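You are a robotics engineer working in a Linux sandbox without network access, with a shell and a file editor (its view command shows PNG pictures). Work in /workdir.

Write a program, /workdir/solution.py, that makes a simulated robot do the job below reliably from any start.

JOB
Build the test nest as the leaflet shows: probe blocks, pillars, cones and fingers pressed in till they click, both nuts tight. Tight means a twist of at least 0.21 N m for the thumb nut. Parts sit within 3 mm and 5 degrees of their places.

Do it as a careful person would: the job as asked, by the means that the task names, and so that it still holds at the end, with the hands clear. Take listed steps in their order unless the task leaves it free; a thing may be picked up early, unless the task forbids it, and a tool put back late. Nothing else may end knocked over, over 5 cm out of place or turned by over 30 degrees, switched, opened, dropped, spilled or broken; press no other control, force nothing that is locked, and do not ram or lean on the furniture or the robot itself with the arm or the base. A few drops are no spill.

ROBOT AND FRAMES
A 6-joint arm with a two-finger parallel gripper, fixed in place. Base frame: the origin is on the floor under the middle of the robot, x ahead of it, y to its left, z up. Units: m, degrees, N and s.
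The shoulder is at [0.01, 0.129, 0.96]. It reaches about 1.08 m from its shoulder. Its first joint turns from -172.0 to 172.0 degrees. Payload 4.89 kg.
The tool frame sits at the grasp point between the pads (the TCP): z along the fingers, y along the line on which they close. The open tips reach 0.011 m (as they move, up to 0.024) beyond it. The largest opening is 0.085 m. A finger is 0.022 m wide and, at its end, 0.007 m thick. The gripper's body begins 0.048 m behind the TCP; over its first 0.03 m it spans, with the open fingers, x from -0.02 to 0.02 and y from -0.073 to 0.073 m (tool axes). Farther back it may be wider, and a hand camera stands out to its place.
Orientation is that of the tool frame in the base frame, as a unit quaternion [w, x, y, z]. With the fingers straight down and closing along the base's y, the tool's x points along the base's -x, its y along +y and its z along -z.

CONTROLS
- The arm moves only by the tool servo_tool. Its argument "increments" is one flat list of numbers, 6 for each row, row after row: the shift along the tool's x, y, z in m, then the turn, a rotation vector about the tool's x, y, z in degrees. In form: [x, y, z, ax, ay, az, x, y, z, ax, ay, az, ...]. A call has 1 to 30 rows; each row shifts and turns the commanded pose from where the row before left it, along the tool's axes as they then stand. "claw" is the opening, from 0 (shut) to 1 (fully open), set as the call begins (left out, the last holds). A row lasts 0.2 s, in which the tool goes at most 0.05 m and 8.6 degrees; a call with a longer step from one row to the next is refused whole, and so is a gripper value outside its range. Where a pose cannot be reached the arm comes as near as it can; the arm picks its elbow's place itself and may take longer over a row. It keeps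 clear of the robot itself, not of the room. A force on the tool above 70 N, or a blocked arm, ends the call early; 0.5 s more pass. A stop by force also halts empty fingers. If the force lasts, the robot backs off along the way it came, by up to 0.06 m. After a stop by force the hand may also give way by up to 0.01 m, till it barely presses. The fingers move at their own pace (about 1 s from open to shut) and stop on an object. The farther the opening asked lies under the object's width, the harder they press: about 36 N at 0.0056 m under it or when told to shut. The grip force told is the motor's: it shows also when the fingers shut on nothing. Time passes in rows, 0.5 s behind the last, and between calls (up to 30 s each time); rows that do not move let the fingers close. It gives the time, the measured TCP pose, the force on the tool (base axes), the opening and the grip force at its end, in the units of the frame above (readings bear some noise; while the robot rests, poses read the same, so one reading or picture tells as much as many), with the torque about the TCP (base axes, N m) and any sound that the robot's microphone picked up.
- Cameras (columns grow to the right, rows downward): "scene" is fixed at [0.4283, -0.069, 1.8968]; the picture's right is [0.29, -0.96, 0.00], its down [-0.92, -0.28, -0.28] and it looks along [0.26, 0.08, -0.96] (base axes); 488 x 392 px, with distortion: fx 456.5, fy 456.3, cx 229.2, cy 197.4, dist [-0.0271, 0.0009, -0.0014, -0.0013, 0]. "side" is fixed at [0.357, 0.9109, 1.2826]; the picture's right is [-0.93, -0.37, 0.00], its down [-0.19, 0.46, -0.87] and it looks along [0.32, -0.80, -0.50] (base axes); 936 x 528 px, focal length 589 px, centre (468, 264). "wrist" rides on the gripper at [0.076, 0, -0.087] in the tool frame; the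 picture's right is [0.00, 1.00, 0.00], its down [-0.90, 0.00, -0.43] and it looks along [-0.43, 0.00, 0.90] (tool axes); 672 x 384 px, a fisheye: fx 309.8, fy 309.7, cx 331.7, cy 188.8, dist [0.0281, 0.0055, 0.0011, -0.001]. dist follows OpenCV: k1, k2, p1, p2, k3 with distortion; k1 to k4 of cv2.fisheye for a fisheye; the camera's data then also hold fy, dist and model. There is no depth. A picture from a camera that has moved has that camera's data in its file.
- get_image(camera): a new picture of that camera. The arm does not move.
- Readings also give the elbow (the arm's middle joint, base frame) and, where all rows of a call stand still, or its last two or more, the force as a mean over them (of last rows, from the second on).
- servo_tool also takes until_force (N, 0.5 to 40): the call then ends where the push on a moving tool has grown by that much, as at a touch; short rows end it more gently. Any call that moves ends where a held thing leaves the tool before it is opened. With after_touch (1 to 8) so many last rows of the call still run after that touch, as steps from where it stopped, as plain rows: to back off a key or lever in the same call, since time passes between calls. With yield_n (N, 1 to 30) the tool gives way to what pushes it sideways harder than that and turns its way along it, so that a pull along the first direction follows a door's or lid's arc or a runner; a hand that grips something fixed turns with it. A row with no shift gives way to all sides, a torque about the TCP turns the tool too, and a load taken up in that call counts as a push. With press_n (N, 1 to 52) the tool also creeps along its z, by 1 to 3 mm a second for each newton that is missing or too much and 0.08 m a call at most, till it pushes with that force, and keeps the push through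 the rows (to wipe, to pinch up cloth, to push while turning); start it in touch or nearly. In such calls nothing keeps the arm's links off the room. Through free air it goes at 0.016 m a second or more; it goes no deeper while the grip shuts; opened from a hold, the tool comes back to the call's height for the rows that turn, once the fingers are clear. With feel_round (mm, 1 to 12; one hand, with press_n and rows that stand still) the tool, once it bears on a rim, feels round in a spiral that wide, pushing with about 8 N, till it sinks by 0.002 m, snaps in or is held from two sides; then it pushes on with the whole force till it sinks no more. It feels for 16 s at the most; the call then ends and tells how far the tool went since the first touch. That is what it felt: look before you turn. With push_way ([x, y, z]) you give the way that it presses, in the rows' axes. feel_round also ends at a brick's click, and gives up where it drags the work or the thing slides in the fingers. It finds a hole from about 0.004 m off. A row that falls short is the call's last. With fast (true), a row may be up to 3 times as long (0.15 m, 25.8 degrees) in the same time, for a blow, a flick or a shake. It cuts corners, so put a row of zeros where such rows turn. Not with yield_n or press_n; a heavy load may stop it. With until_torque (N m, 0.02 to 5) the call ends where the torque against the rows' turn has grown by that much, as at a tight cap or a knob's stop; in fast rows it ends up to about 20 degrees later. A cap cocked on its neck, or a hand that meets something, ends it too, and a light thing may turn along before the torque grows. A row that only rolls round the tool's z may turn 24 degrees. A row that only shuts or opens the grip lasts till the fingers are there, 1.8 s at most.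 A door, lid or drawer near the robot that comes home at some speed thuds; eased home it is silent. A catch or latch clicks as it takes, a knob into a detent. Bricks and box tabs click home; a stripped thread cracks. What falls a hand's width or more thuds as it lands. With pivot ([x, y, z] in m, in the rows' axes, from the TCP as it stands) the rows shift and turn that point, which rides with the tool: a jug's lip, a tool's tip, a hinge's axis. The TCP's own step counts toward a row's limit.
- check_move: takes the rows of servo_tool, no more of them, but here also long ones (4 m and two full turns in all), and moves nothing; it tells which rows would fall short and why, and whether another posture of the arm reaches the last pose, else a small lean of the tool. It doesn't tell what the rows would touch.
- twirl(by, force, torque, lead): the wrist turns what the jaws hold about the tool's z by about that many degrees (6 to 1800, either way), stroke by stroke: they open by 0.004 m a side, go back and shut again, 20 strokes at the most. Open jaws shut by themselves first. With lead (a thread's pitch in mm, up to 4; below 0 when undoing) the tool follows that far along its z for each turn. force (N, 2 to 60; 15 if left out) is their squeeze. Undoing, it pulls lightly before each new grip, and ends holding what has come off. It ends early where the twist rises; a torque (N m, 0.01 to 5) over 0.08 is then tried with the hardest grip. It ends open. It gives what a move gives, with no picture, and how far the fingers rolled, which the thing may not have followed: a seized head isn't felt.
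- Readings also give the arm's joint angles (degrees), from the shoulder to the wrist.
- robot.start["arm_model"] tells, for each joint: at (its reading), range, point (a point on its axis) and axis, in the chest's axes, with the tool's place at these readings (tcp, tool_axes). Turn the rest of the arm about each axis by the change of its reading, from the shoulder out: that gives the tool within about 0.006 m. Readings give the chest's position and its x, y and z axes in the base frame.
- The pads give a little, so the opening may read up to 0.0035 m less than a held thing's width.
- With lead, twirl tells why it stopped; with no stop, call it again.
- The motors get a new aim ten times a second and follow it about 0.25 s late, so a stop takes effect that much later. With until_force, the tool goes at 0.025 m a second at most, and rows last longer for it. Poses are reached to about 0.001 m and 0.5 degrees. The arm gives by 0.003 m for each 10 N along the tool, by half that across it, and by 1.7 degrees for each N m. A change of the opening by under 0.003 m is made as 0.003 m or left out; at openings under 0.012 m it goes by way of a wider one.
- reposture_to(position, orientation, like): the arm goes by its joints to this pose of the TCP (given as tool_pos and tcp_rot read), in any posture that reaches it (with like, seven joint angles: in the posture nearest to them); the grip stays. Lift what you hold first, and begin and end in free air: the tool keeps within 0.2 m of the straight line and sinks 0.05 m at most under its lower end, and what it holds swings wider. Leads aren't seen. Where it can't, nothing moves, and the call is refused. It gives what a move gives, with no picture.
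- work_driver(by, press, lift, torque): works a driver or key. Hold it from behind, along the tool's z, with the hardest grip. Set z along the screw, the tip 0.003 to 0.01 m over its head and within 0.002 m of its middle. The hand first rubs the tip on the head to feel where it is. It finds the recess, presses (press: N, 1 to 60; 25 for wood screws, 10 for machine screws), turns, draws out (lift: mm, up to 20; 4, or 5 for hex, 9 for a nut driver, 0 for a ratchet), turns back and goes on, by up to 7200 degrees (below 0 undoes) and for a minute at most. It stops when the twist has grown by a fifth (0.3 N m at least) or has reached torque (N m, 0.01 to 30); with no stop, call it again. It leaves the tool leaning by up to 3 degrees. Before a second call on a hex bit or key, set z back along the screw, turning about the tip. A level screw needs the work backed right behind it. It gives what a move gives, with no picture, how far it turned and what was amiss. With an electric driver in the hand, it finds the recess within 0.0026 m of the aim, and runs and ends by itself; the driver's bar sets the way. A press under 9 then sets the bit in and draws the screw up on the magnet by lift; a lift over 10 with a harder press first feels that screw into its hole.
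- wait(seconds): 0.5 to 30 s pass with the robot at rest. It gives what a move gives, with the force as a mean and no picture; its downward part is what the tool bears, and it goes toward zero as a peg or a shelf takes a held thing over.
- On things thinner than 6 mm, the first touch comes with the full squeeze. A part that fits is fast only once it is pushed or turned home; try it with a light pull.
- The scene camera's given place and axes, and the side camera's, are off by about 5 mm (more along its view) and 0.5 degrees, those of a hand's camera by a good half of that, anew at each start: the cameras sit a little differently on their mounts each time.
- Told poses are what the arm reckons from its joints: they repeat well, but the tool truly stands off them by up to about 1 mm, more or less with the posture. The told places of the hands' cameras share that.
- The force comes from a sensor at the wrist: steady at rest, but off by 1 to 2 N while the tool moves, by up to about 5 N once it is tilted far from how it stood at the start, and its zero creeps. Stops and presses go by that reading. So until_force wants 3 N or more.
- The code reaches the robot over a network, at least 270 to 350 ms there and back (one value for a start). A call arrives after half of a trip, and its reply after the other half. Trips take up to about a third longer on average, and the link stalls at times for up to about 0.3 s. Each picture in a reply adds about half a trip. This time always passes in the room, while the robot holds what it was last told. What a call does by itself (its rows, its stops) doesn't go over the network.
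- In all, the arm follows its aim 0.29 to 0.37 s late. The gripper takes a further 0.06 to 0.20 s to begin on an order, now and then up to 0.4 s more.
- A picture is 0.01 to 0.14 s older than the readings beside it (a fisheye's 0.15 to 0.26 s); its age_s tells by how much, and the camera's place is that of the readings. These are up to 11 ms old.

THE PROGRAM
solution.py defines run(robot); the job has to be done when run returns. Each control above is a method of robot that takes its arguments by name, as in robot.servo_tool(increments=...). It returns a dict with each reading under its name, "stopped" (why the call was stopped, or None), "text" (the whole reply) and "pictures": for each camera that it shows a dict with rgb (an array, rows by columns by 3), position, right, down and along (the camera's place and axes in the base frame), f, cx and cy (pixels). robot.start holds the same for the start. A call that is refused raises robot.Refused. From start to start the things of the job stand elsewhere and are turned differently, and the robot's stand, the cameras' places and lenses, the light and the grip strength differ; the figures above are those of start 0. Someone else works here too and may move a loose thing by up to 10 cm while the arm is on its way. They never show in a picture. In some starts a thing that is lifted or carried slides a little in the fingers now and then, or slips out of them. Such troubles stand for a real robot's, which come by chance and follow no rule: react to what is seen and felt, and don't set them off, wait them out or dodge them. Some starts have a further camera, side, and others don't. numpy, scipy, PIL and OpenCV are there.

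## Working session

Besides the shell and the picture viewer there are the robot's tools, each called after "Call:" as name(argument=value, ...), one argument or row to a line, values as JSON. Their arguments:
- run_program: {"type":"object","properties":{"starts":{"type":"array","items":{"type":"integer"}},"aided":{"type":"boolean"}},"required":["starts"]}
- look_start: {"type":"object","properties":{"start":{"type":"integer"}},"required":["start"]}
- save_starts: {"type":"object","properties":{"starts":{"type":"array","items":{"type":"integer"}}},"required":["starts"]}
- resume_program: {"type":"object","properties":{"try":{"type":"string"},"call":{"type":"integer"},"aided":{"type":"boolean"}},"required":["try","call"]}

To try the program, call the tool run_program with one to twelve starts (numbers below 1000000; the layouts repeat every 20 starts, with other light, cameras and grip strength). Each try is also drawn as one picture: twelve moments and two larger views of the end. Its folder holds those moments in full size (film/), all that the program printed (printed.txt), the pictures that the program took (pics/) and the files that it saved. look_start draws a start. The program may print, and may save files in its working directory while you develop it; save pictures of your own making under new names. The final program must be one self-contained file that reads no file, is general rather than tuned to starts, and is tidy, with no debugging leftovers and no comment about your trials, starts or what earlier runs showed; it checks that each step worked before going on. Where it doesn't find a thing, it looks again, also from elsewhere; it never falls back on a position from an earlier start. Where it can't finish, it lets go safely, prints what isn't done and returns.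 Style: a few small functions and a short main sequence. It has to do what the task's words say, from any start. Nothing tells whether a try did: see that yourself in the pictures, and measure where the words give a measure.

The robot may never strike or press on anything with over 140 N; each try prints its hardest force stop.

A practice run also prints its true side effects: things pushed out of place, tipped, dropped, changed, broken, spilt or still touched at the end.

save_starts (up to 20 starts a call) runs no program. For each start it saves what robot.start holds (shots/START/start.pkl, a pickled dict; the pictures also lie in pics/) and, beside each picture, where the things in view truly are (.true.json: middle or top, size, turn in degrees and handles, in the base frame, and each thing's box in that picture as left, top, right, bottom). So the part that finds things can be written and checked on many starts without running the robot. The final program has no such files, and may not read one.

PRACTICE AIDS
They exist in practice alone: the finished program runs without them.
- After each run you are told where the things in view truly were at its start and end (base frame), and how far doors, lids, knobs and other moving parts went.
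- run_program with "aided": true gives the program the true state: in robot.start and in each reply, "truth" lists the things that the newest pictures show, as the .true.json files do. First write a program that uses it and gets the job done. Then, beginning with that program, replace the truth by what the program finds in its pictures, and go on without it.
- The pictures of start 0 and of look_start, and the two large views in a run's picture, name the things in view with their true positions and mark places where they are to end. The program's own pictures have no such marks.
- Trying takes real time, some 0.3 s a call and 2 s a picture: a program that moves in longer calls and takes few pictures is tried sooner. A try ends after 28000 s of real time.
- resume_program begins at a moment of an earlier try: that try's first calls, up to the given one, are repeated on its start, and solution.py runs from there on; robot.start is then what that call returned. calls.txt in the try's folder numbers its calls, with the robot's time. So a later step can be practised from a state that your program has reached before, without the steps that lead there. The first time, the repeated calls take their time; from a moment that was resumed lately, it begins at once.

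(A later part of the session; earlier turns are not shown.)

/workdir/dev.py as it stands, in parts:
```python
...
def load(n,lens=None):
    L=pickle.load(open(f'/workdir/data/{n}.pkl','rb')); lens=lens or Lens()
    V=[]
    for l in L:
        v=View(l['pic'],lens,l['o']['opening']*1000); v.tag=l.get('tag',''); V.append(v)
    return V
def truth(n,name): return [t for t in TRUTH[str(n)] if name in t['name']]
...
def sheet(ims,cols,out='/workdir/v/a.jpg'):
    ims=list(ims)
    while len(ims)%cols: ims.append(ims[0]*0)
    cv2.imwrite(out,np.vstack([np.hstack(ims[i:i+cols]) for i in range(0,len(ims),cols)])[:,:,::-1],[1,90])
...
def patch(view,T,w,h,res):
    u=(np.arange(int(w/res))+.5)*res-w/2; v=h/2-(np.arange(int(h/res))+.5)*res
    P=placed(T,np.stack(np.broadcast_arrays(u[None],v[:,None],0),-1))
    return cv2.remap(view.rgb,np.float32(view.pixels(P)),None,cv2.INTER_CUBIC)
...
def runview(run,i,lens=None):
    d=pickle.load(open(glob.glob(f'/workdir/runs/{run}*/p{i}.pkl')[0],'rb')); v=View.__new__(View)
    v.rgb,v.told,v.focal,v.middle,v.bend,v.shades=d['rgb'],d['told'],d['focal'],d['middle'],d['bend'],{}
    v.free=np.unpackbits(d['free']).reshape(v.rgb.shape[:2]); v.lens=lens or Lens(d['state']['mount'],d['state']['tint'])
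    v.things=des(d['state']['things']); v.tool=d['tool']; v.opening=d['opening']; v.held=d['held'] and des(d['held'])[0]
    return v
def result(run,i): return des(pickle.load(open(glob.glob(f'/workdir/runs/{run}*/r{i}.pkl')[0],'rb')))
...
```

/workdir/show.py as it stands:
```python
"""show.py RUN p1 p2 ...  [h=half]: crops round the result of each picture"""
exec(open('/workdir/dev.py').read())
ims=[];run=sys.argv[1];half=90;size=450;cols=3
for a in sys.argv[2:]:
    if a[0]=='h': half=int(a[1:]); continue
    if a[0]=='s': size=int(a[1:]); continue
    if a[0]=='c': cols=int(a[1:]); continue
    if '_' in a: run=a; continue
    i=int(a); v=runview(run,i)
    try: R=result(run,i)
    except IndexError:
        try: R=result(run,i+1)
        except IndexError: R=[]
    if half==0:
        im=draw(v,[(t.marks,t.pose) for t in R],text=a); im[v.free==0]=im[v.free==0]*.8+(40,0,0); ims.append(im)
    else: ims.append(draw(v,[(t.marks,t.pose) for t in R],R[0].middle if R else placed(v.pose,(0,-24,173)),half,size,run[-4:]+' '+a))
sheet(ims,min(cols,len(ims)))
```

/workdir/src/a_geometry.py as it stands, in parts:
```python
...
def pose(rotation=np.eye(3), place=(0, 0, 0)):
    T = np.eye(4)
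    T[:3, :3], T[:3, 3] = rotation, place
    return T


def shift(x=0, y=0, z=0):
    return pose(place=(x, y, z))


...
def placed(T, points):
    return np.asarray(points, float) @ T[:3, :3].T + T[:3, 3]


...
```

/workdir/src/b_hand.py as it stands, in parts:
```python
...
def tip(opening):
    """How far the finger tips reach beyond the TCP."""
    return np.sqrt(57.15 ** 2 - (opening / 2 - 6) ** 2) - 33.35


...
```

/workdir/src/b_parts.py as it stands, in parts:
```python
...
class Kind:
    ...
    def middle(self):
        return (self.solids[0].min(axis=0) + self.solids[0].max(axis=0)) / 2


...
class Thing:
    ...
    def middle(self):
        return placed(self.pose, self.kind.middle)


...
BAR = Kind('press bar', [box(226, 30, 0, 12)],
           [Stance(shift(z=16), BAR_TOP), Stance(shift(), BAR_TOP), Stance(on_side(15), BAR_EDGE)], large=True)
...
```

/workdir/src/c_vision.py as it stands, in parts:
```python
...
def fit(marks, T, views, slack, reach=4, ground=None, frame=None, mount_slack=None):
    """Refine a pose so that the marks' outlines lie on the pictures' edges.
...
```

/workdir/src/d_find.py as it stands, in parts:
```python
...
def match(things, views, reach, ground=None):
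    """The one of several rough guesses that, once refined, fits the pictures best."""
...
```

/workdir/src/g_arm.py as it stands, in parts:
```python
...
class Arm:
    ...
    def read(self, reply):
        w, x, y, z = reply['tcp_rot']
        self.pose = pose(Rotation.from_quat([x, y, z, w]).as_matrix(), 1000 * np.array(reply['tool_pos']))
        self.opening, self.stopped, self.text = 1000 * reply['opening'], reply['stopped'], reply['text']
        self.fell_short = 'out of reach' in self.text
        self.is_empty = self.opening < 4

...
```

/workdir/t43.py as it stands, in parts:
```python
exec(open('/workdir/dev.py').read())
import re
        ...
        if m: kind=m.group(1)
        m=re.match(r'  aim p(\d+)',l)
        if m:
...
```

```bash
cd /workdir; python lg.py 017_start58 18 19 -v | cut -c1-260 | grep -v "claw: 0.0} .*o0.0" | head -50; python lg.py 017_start49 3 6 -v | grep -A8 'aim p50' | cut -c1-260;  python lg.py 017_start47 3 6 -v | grep -A12 'aim p56' | cut -c1-260
```

```text
== 017_start58
STEP 18 finger c657 t1887 real3461 cpu122
 - c659 t1892 n10 p[652.5 328.8 880.5] F[-0.1, -0.2, -1.7] M[0.03, 0.01, -0.01] o0.0 
 - c661 t1895 n4 p[712.3 363.9 881.9] F[-0.2, -0.1, -1.9] M[0.02, 0.01, -0.02] o0.0 
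 inspect p138 finger [659. 386.1 812. ] tilt2 yaw1 sc0.94 -> finger [658.7 386. 813.2] tilt0 yaw1 sc0.95
 move finger press_in goal [-35. 0. 12.] up1.0 w15 worth0.79 short0.0 spread5 pick tilt0 cam0.0 slant0 at [658.7 386. 833. ]
 - c663 t1898 n3 {claw: (22.0)} p[712.3 363.8 881.9] F[-0.2, -0.2, -1.7] M[0.03, 0.0, -0.03] o21.9 
 . c664 t1901 n9 p[659.4 385.9 865.3] F[0.4, -0.3, -1.1] M[0.04, 0.02, -0.01] o21.9
 - c665 t1904 n11 {until_force: 5} p[657.6 386. 833.1] F[-0.4, -0.3, -1.1] M[0.02, -0.09, 0.0] o21.9
 - c666 t1906 n3 {claw: 0.0} p[657.6 386. 833.2] F[-0.7, -0.1, -0.6] M[-0.01, -0.13, 0.0] o14.8 
 . c667 t1908 n4 p[657.6 386. 902.5] F[-0.2, 0.1, -1.5] M[-0.04, -0.04, -0.02] o14.8
 . c668 t1914 n19 p[611.8 113.2 936. ] F[-0.3, -0.1, -0.6] M[0.0, -0.07, 0.01] o14.8
 aim p139 held [ 1. -0. 3.5 -0. -0. -0. ] sc0.10>0.22 T [611.2 113.4 872.5]
 . c670 t1915 n1 p[610.9 113.8 925.1] F[0.0, -0.3, -0.7] M[0.02, -0.03, 0.01] o14.8
 - c671 t1926 n2 {press_n: 25, feel_round: 4} p[610.4 112.5 872.5] F[0.1, 0.0, -0.8] M[-0.03, -0.05, 0.0] o15.1 r 2: SANK | went: [-0.0007, -0.001, -0.0001] | r 2: SANK
 - c672 t1927 n2 {press_n: 32} p[610.8 112.5 870.1] F[-5.5, 0.9, 22.4] M[-0.14, 0.06, 0.03] o15.1 
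 - c673 t1929 n2 {until_force: 6} p[610.9 112.5 870.1] F[0.1, 0.2, -0.3] M[-0.03, -0.03, 0.01] o15.1 r 2: TOUCH 
 - c674 t1931 n3 {claw: (22.0)} p[610.9 112.5 870.1] F[-0.4, 0.1, -1.4] M[-0.03, -0.08, 0.0] o21.6 
 . c675 t1932 n2 p[610.5 110.8 933.5] F[-0.5, 0.0, -1.3] M[-0.02, -0.09, -0.01] o21.6
STEP 19 finger c675 t1932 real3575 cpu124
 - c677 t1937 n7 p[678. 276.2 882. ] F[-0.7, -0.1, -1.5] M[0.02, -0.06, -0.05] o0.0 
 - c679 t1939 n4 p[716.9 334.4 883.1] F[0.1, 0.2, -1.5] M[-0.03, 0.06, 0.0] o0.0 
 inspect p141 finger [658.9 330.7 813.4] tilt0 yaw3 sc0.91 -> finger [658.6 329.9 813.3] tilt0 yaw2 sc0.94
 move finger press_in goal [35. 0. 12.] up1.0 w15 worth0.79 short0.0 spread5 pick tilt0 cam-0.0 slant0 at [658.6 329.9 833. ]
 - c681 t1943 n3 {claw: (22.0)} p[716.9 334.3 883.2] F[-0.3, 0.0, -1.3] M[-0.01, -0.02, -0.02] o21.9 
 . c682 t1945 n4 p[658.9 330.1 865.1] F[-0.3, -0.5, -1.5] M[0.05, -0.05, 0.01] o21.9
 - c683 t1948 n11 {until_force: 5} p[659.4 330. 832.8] F[0.1, 0.1, -1.3] M[-0.02, 0.0, 0.0] o21.9
 - c684 t1950 n3 {claw: 0.0} p[659.3 330.1 832.7] F[-0.5, -0.3, -0.9] M[0.02, -0.08, 0.0] o14.5 
 . c685 t1952 n4 p[658.6 329.9 902.5] F[-0.5, -0.8, -1.5] M[0.07, -0.09, 0.0] o14.5
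 . c686 t1957 n20 p[617.2 43.3 934.1] F[-0.5, 0.4, -0.7] M[-0.07, -0.09, 0.02] o14.5
 aim p142 held [-0. 0. -0.1 -0. -0. 0. ] sc0.16>0.17 T [618.4 43.3 871.9]
 . c688 t1959 n1 p[618.1 43.8 924.7] F[-0.2, -0.3, -1.0] M[0.03, -0.05, 0.01] o14.5
 - c689 t1970 n2 {press_n: 25, feel_round: 4} p[618.5 44.4 871.4] F[-0.1, -0.6, 0.0] M[0.01, -0.13, 0.01] o14.5 r 2: SANK | went: [0.0007, 0.001, -0.0007] | r 2: SANK
 - c690 t1971 n2 {press_n: 32} p[618.6 44.5 870.6] F[-6.7, -0.2, 23.4] M[0.06, -0.03, -0.03] o14.5 
 - c691 t1973 n3 {until_force: 6} p[618.7 44.4 870.6] F[-0.2, -0.3, -0.1] M[-0.03, -0.09, 0.0] o14.5 r 3: TOUCH 
 - c692 t1974 n3 {claw: (22.0)} p[618.7 44.5 870.6] F[-0.6, -0.2, -1.2] M[0.01, -0.11, 0.01] o22.4 
 . c693 t1976 n2 p[619.5 45.9 933.5] F[-0.1, -0.8, -1.0] M[0.1, -0.03, -0.01] o22.4
The test nest is built.
 . c694 t1978 n5 p[ 619.6 45.9 1013.3] F[-0.2, -0.1, -1.2] M[-0.01, -0.06, -0.01] o22.4
END step 19 t1978 real3672 cpu126 end
 aim p50 held [ 0.1 -0.3 -0.5 -0.2 -0. -0. ] sc0.70>0.72 T [719.6 45.4 784.6]
 truth support pillar [-0.3 0.2 1.9] tilt 0 size [0.014, 0.014, 0.034]
 . c184 t439 n1 p[719.9 45.3 797.3] F[-0.4, -1.7, -0.3] M[0.18, 0.0, 0.13] o13.9
 - c185 t446 n2 {press_n: 25, feel_round: 4} p[719.4 45.6 782.5] F[-0.2, -3.1, 1.0] M[0.21, 0.04, 0.1] o13.9 r 2: SANK | went: [0.0002, 0.0012, -0.0069] | r 2: SANK
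 - c186 t447 n2 {press_n: 32} p[719.4 45.9 782.1] F[-8.1, -3.8, 28.4] M[-0.18, 0.24, -0.09] o13.9 
 - c187 t448 n3 {until_force: 6} p[719.4 45.6 782.5] F[0.2, -3.2, 1.6] M[0.23, 0.05, 0.07] o13.9 r 3: TOUCH 
 - c188 t450 n3 {claw: (21.0)} p[719.9 45.8 782.4] F[1.4, -2.0, 2.5] M[0.1, 0.02, 0.11] o20.4 
 . c189 t452 n2 p[719.4 45.5 826.5] F[-0.2, -1.8, -1.1] M[0.02, 0.0, 0.09] o20.7
STEP 6 pillar c189 t452 real733 cpu45
 aim p56 held [-0.1 -1.1 0. 0. -0. -0. ] sc0.38>0.52 T [723.7 -82.2 781.5]
 truth support pillar [-1.2 -0.1 1.2] tilt 0 size [0.014, 0.014, 0.034]
 . c215 t495 n1 p[723.1 -82. 793.9] F[-4.0, -1.6, -1.7] M[-0.05, -0.16, 0.35] o13.9
 - c216 t504 n2 {press_n: 25, feel_round: 4} p[724.9 -79.5 776.8] F[-4.9, -1.7, 0.3] M[-0.12, -0.09, 0.53] o13.5 r 2: SANK | went: [0.0018, 0.0025, -0.0137] | r 2: SANK
 . c217 t506 n2 p[725.1 -79.4 800.5] F[-5.4, -2.0, -2.3] M[-0.17, -0.08, 0.48] o13.5
 . c218 t509 n10 p[723.9 -82.3 804.6] F[-4.7, -1.8, -2.0] M[-0.1, -0.17, 0.41] o13.5
 aim p57 held [-0.1 -3.8 0.3 0. -0. -0. ] sc0.01>0.71 T [725.7 -78.9 781.2]
 truth support pillar [-0.5 0.7 4.1] tilt 4 size [0.014, 0.014, 0.034]
 . c220 t511 n1 p[725.5 -78.4 793.6] F[-4.7, -1.7, -1.6] M[-0.05, -0.19, 0.4] o13.5
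 - c221 t518 n2 {press_n: 25, feel_round: 6} p[724.1 -80.7 778.9] F[-5.3, -1.3, 3.4] M[-0.26, -0.13, 0.46] o13.5 r 2: SANK | went: [-0.0015, -0.0022, -0.0089] | r 2: SANK
 - c222 t519 n2 {press_n: 32} p[724.2 -80.4 778.5] F[-9.5, -0.8, 28.5] M[-0.7, 0.24, 0.34] o13.5 
 - c223 t521 n3 {until_force: 6} p[724.1 -80.6 778.8] F[-4.9, -1.3, 1.1] M[-0.28, -0.12, 0.49] o13.5 r 3: TOUCH 
 - c224 t523 n3 {claw: (21.0)} p[723.4 -80.4 778.8] F[-7.4, -0.3, 3.7] M[-0.32, -0.05, 0.47] o20.8 
```

```bash
cd /workdir; python - <<'EOF'
import json
T=json.load(open('/workdir/data/truth.json'))
for n in range(20):
    print(n,[(t['name'][:9],t.get('tilt'),t['centre'][2]) for t in T[str(n)] if any(k in t['name'] for k in ('bar','sleeve','nut','carrier','board')) and (t.get('tilt') or 0)>3 or 'bar' in t['name']])
print([t for t in T['18'] if 'bar' in t['name']])
EOF
python lg.py 017_start58 15 15 -q | cut -c1-200
```

```text
0 [('carrier p', 5, 0.765), ('press bar', 0, 0.762)]
1 [('press bar', 0, 0.762)]
2 [('press bar', 0, 0.746)]
3 [('press bar', 0, 0.762)]
4 [('press bar', 0, 0.762)]
5 [('press bar', 5, 0.755)]
6 [('press bar', 0, 0.762)]
7 [('spacer sl', 90, 0.749), ('press bar', 0, 0.762)]
8 [('press bar', 0, 0.762)]
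9 [('press bar', 6, 0.758)]
10 [('press bar', 0, 0.762)]
11 [('press bar', 0, 0.762)]
12 [('press bar', 0, 0.762)]
13 [('press bar', 28, 0.761)]
14 [('reference', 6, 0.763), ('press bar', 0, 0.762)]
15 [('carrier p', 7, 0.769), ('press bar', 0, 0.746)]
16 [('press bar', 0, 0.762)]
17 [('press bar', 0, 0.762)]
18 [('press bar', 90, 0.755)]
19 [('press bar', 0, 0.746)]
[{'name': 'press bar', 'centre': [0.408, 0.042, 0.755], 'size': [0.226, 0.03, 0.012], 'yaw': 92.0, 'tilt': 90, 'foot_top_z': [0.74, 0.77]}]
== 017_start58
STEP 15 press bar c543 t1299 real2066 cpu106
 inspect p116 press bar [406.3 44.3 754.9] tilt97 yaw1 sc0.67 -> press bar [407.7 42.5 754.8] tilt90 yaw1 sc0.70
 truth press bar [ 0.3 -0.5 0.2] tilt 90 size [0.226, 0.03, 0.012]
 move press bar set_down goal [ 0. -35.4 11.5] up0.6 w12 worth0.95 short0.0 spread5 pick tilt0 cam-0.0 slant40 at [407.7 42. 772.1]
 aim p117 held [-0. -0.2 0.2 -0. 0. -0.1] sc0.70>0.72 T [524.6 358.3 783.3]
 truth press bar [0.3 0.2 0.5] tilt 130 size [0.226, 0.03, 0.012]
 inspect p119 press bar [513.8 357.4 770.3] tilt50 yaw-180 sc1.00 -> press bar [524. 357.8 761.6] tilt2 yaw-90 sc0.93
 truth press bar [-0. 0.2 0.4] tilt 180 size [0.226, 0.03, 0.012]
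 move press bar lower_on goal [-0. 0. 73.] up1.0 w30 worth1.00 short0.0 spread5 pick tilt2 cam-0.0 slant0 at [523.2 358.3 781.2]
 aim p120 held [-0.1 -0.7 0.2 -0. -0.2 -0. ] sc0.59>0.78 T [615.1 78.7 859.6]
 truth press bar [ 0.2 -0.1 0.7] tilt 178 size [0.226, 0.03, 0.012]
 inspect p122 press bar [615.2 78.4 840. ] tilt0 yaw-85 sc1.00 -> press bar [614.6 78.8 839.3] tilt2 yaw-85 sc0.53
 truth press bar [0.4 0.2 0.7] tilt 180 size [0.226, 0.03, 0.012]
END step 19 t1978 real3672 cpu126 end
```

```bash
cd /workdir; grep -h 'inspect.*press bar' runs/017_start{55,49,53}/out.txt | cut -c1-60; timeout 300 python show.py 017_start58 115 116 119 120 017_start55 127 128 h0 c2; python - <<'EOF'
import cv2,pickle
import numpy as np
ims=[]
for r,i in (('017_start58',115),('017_start58',116),('017_start58',119),('017_start58',120),('017_start55',127),('017_start55',128)):
    ims.append(pickle.load(open(f'/workdir/runs/{r}/p{i}.pkl','rb'))['rgb'])
cv2.imwrite('/workdir/v/a.jpg',np.vstack([np.hstack(ims[i:i+2]) for i in (0,2,4)])[:,:,::-1],[1,92])
EOF
```

```text
  inspect p127 press bar [443.7 112.2 745. ] tilt1 yaw87 sc0
  inspect p131 press bar [443.4 112.2 745.6] tilt1 yaw87 sc1
  inspect p134 press bar [655.5  79.3 840. ] tilt0 yaw90 sc1
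  inspect p111 press bar [546.7   8.7 757.2] tilt7 yaw86 sc0
  inspect p114 press bar [781.4 -50.9 840. ] tilt0 yaw91 sc1
  inspect p175 press bar [532.5 -99.2 754.2] tilt5 yaw-99 sc
  inspect p178 press bar [697.4 -87.  840. ] tilt0 yaw-93 sc
```

View /workdir/v/a.jpg

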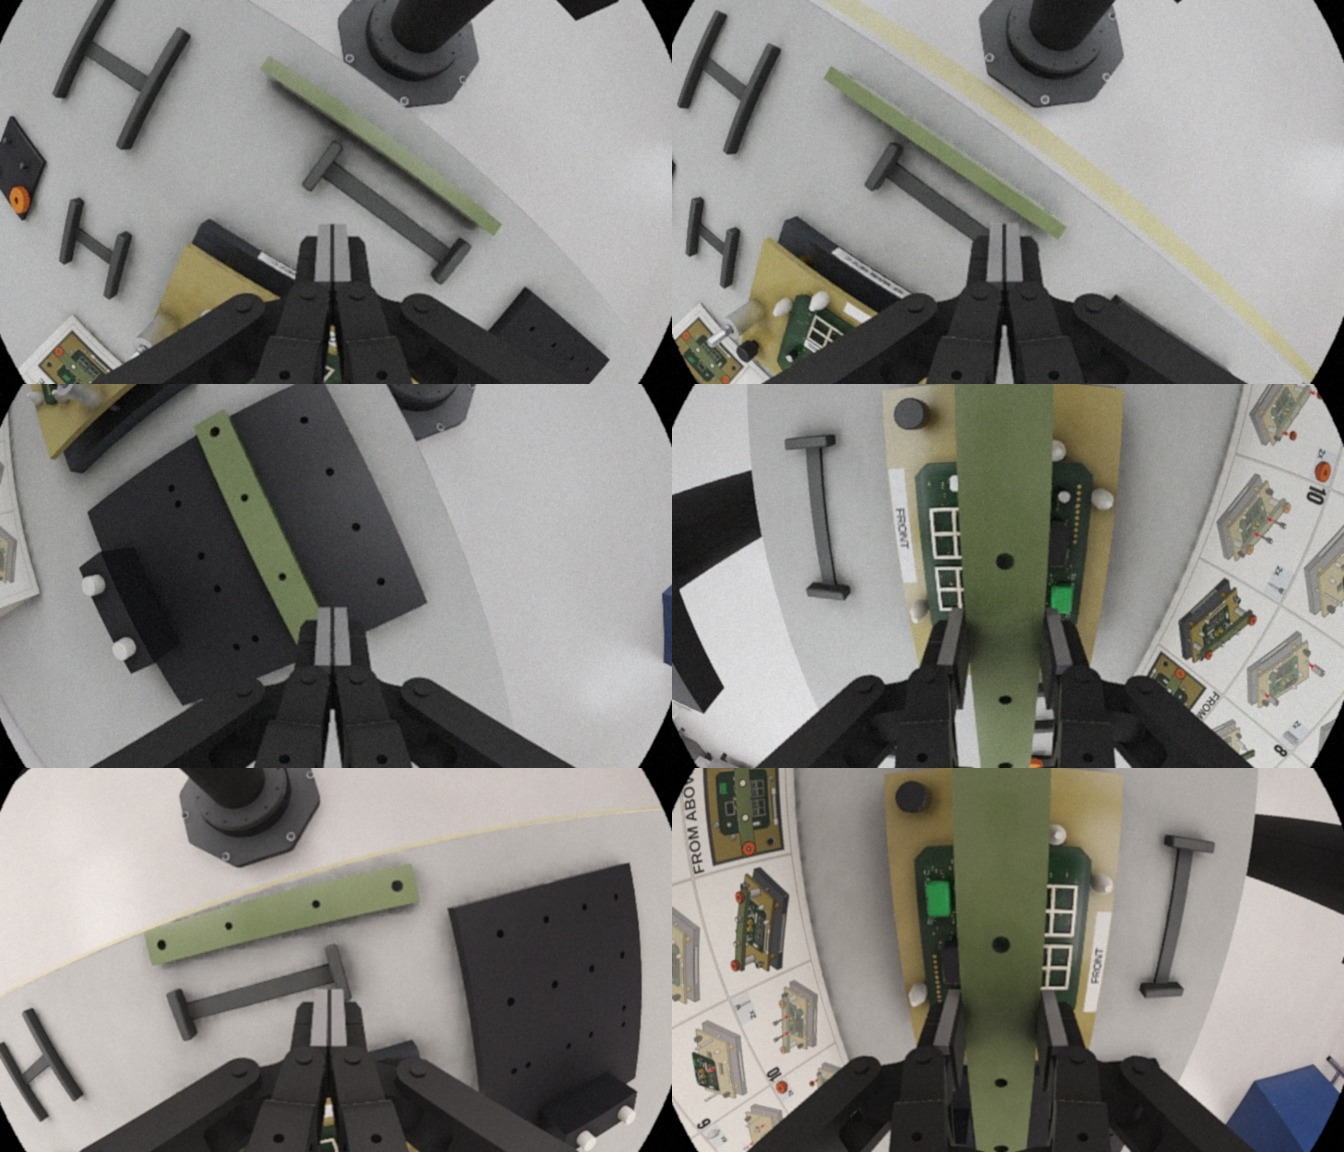

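```bash
cd /workdir; cat > t44.py <<'EOF'
exec(open('/workdir/dev.py').read())
import re
ims=[]
for d in sorted(glob.glob('/workdir/runs/01[57]_*')):
    run=d.split('/')[-1]; done=0
    for l in open(d+'/out.txt'):
        m=re.match(r'  aim p(\d+)',l)
        if m and not done:
            v=runview(run,int(m.group(1)))
            if not v.held or v.held.kind is not BAR or v.opening<25: continue
            done=1
            T=v.tool@v.held.pose; F=v.tool@shift(z=tip(v.opening)-5); s=T
            for r in (8,4): s=fit(v.held.marks,s,[v],(2,1,2,2,2,.5),r,frame=F)
            x=35 if norm(placed(s,(35,0,12))-v.pose[:3,3])<norm(placed(s,(-35,0,12))-v.pose[:3,3]) else -35
            im=np.clip(patch(v,s@shift(x,0,12),16,16,.06).astype(float)*2,0,255).astype(np.uint8)
            cv2.putText(im,run[-2:],(4,16),0,.5,(255,255,0),1); ims.append(im)
sheet(ims,4)
EOF
timeout 400 python t44.py
```

```text
(no output)
```

View /workdir/v/a.jpg

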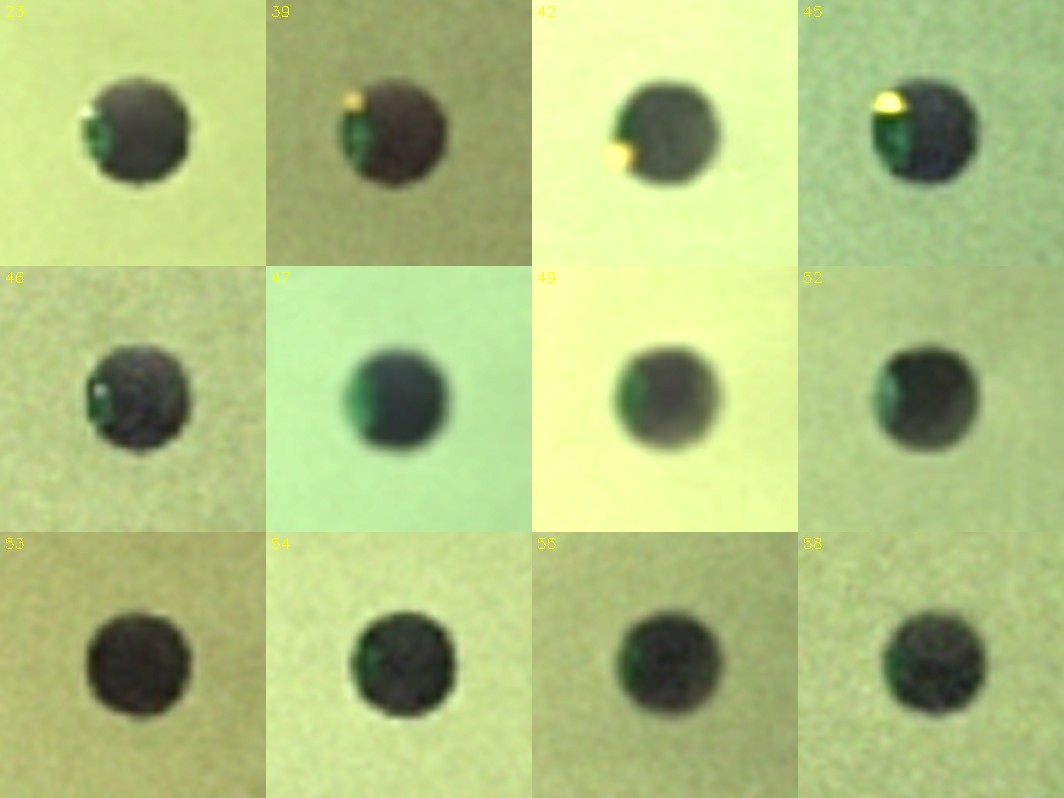

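```bash
cd /workdir; cat > t45.py <<'EOF'
exec(open('/workdir/dev.py').read())
t=result('017_start58',116)[0]; v=runview('017_start58',117)
T=v.tool@v.held.pose
print('at rest',t.pose,'\nin hand',T)
s=np.sign(T[2,2]); print('face that ended up pointed to',s*t.pose[:3,2],'bar at',t.middle)
st=pickle.load(open('/workdir/runs/017_start58/state15.pkl','rb'))[0]; c=st['clutter']; c=c[norm(c[:,:2]-t.middle[:2],axis=1)<100]; print(len(c),c.mean(0), placed(inv(t.pose),c).mean(0))
for n in (13,5,9,2,15,19,18): print(n,truth(n,'bar'))
EOF
python t45.py; python - <<'EOF'
import cv2,numpy as np,json
ims=[]
for n in (13,5,9,2,15,19,18,1):
    im=cv2.imread(f'/workdir/shots/{n}/pics/000_scene.png'); d=json.load(open(f'/workdir/shots/{n}/pics/000_scene.true.json')); L=d if isinstance(d,list) else d['things']
    b=[x for x in L if 'bar' in x['name']]
    if not b: continue
    k=[k for k in b[0] if 'box' in k][0]; l,t,r,bb=b[0][k]; cx,cy=int((l+r)/2),int((t+bb)/2)
    im=np.pad(im,((80,80),(80,80),(0,0)))[cy+20:cy+140,cx+20:cx+140]; im=cv2.resize(im,(330,330),interpolation=cv2.INTER_CUBIC); cv2.putText(im,str(n),(4,16),0,.6,(0,0,255),2); ims.append(im)
while len(ims)%4: ims.append(ims[0]*0)
cv2.imwrite('/workdir/v/a.jpg',np.vstack([np.hstack(ims[i:i+4]) for i in range(0,len(ims),4)]))
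EOF
```

```text
at rest [[ -0.02   0.     1.   401.69]
 [  1.     0.     0.02  42.36]
 [ -0.     1.    -0.   754.8 ]
 [  0.     0.     0.     1.  ]] 
in hand [[ -0.     0.64  -0.77 518.31]
 [ -1.    -0.     0.   357.8 ]
 [  0.     0.77   0.64 791.64]
 [  0.     0.     0.     1.  ]]
face that ended up pointed to [ 1.    0.02 -0.  ] bar at [407.69  42.51 754.8 ]
511 [372.1   59.03 754.  ] [ 17.41  -0.8  -29.16]
13 [{'name': 'press bar', 'centre': [0.535, -0.098, 0.761], 'size': [0.226, 0.03, 0.012], 'yaw': -99.0, 'tilt': 28, 'foot_top_z': [0.74, 0.781]}]
5 [{'name': 'press bar', 'centre': [0.539, 0.039, 0.755], 'size': [0.226, 0.03, 0.012], 'yaw': -90.0, 'tilt': 5, 'foot_top_z': [0.74, 0.77]}]
9 [{'name': 'press bar', 'centre': [0.546, 0.008, 0.758], 'size': [0.226, 0.03, 0.012], 'yaw': -94.0, 'tilt': 6, 'foot_top_z': [0.74, 0.777]}]
2 [{'name': 'press bar', 'centre': [0.56, -0.007, 0.746], 'size': [0.226, 0.03, 0.012], 'yaw': 90.0, 'tilt': 0, 'foot_top_z': [0.74, 0.752]}]
15 [{'name': 'press bar', 'centre': [0.443, 0.113, 0.746], 'size': [0.226, 0.03, 0.012], 'yaw': -93.0, 'tilt': 0, 'foot_top_z': [0.74, 0.752]}]
19 [{'name': 'press bar', 'centre': [0.407, -0.105, 0.746], 'size': [0.226, 0.03, 0.012], 'yaw': -90.0, 'tilt': 0, 'foot_top_z': [0.74, 0.752]}]
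18 [{'name': 'press bar', 'centre': [0.408, 0.042, 0.755], 'size': [0.226, 0.03, 0.012], 'yaw': 92.0, 'tilt': 90, 'foot_top_z': [0.74, 0.77]}]
```

View /workdir/v/a.jpg

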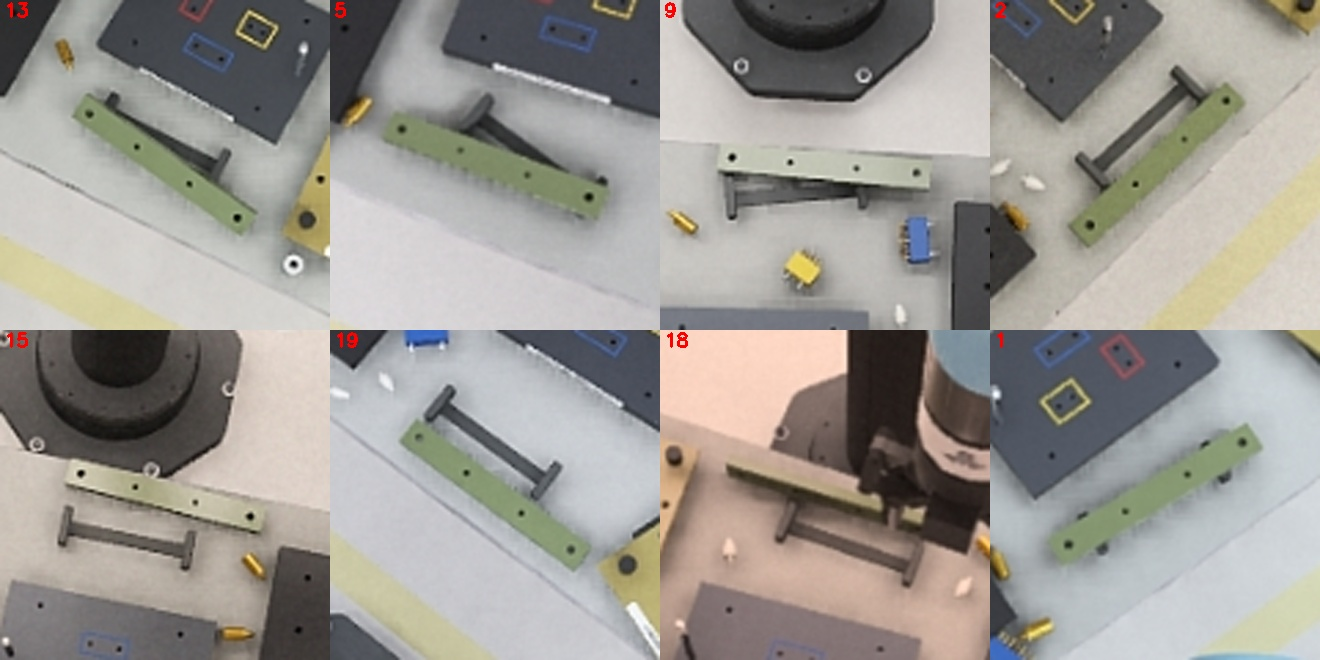

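```bash
cd /workdir; for s in 46 47 48 49 52 53 54 55 58; do echo "$s: $(awk '/^STEP/{st=$2} /heard/{ match($0,/heard: [a-z, ]*/); printf "%s:%s%s  ", st, substr($0,RSTART+7,RLENGTH-7), ($0 ~ /press_n/ ? "" : "(!)")}' runs/017_start$s/out.txt | sed 's/snap /s/g')"; done; python - <<'EOF'
import pickle
for s in (47,48,49):
    L=pickle.load(open(f'/workdir/runs/017_start{s}/endtruth.pkl','rb')); print(s,[(x['centre'],x.get('tilt'),x.get('foot_top_z')) for x in L if 'pillar' in x['name']])
EOF
```

```text
46: 0:s  1:s  2:s  3:s  4:s  5:s  6:s  8:s  9:s  10:s  11:s  18:s  19:s  
47: 0:s  1:s  2:s  3:s  5:s  6:s  8:snap, s  9:s  10:s  11:s  18:s  19:s  
48: 0:s  1:thud (!)  1:s  2:s  3:s  4:s  6:s  
49: 0:s  1:s  2:s  3:s  4:s  6:s  8:snap, s  9:s  10:s  11:s  18:s  19:s  
52: 0:s  1:s  2:s  3:s  4:s  5:s  6:s  8:s  9:s  10:s  11:s  18:s  19:s  
53: 0:s  1:s  2:thud (!)  2:s  3:s  4:s  5:s  6:s  8:s  9:s  10:s  11:s  18:s  19:s  
54: 0:s  1:s  2:s  3:s  4:s  5:s  6:s  8:s  9:s  10:s  11:s  18:s  19:s  
55: 0:s  1:s  2:s  3:s  4:s  5:s 6:s  8:s  9:s  10:s  11:s  18:s  19:s  
58: 0:s  1:s  2:s  3:s  4:s  5:s  6:s  8:s  9:s  10:s  11:s  
47 [([0.597, -0.098, 0.769], 0, [0.752, 0.786]), ([0.713, 0.058, 0.769], 0, [0.752, 0.786]), ([0.713, -0.098, 0.769], 0, [0.752, 0.786]), ([0.597, 0.058, 0.769], 0, [0.752, 0.786])]
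48 [([0.526, 0.042, 0.769], 0, [0.752, 0.786]), ([0.526, 0.199, 0.775], 4, [0.757, 0.792]), ([0.642, 0.042, 0.769], 0, [0.752, 0.786]), ([0.643, 0.198, 0.769], 1, [0.752, 0.787])]
49 [([0.72, 0.025, 0.769], 0, [0.752, 0.786]), ([0.836, 0.028, 0.769], 0, [0.752, 0.786]), ([0.725, -0.131, 0.769], 0, [0.752, 0.786]), ([0.841, -0.128, 0.769], 0, [0.752, 0.786])]
```

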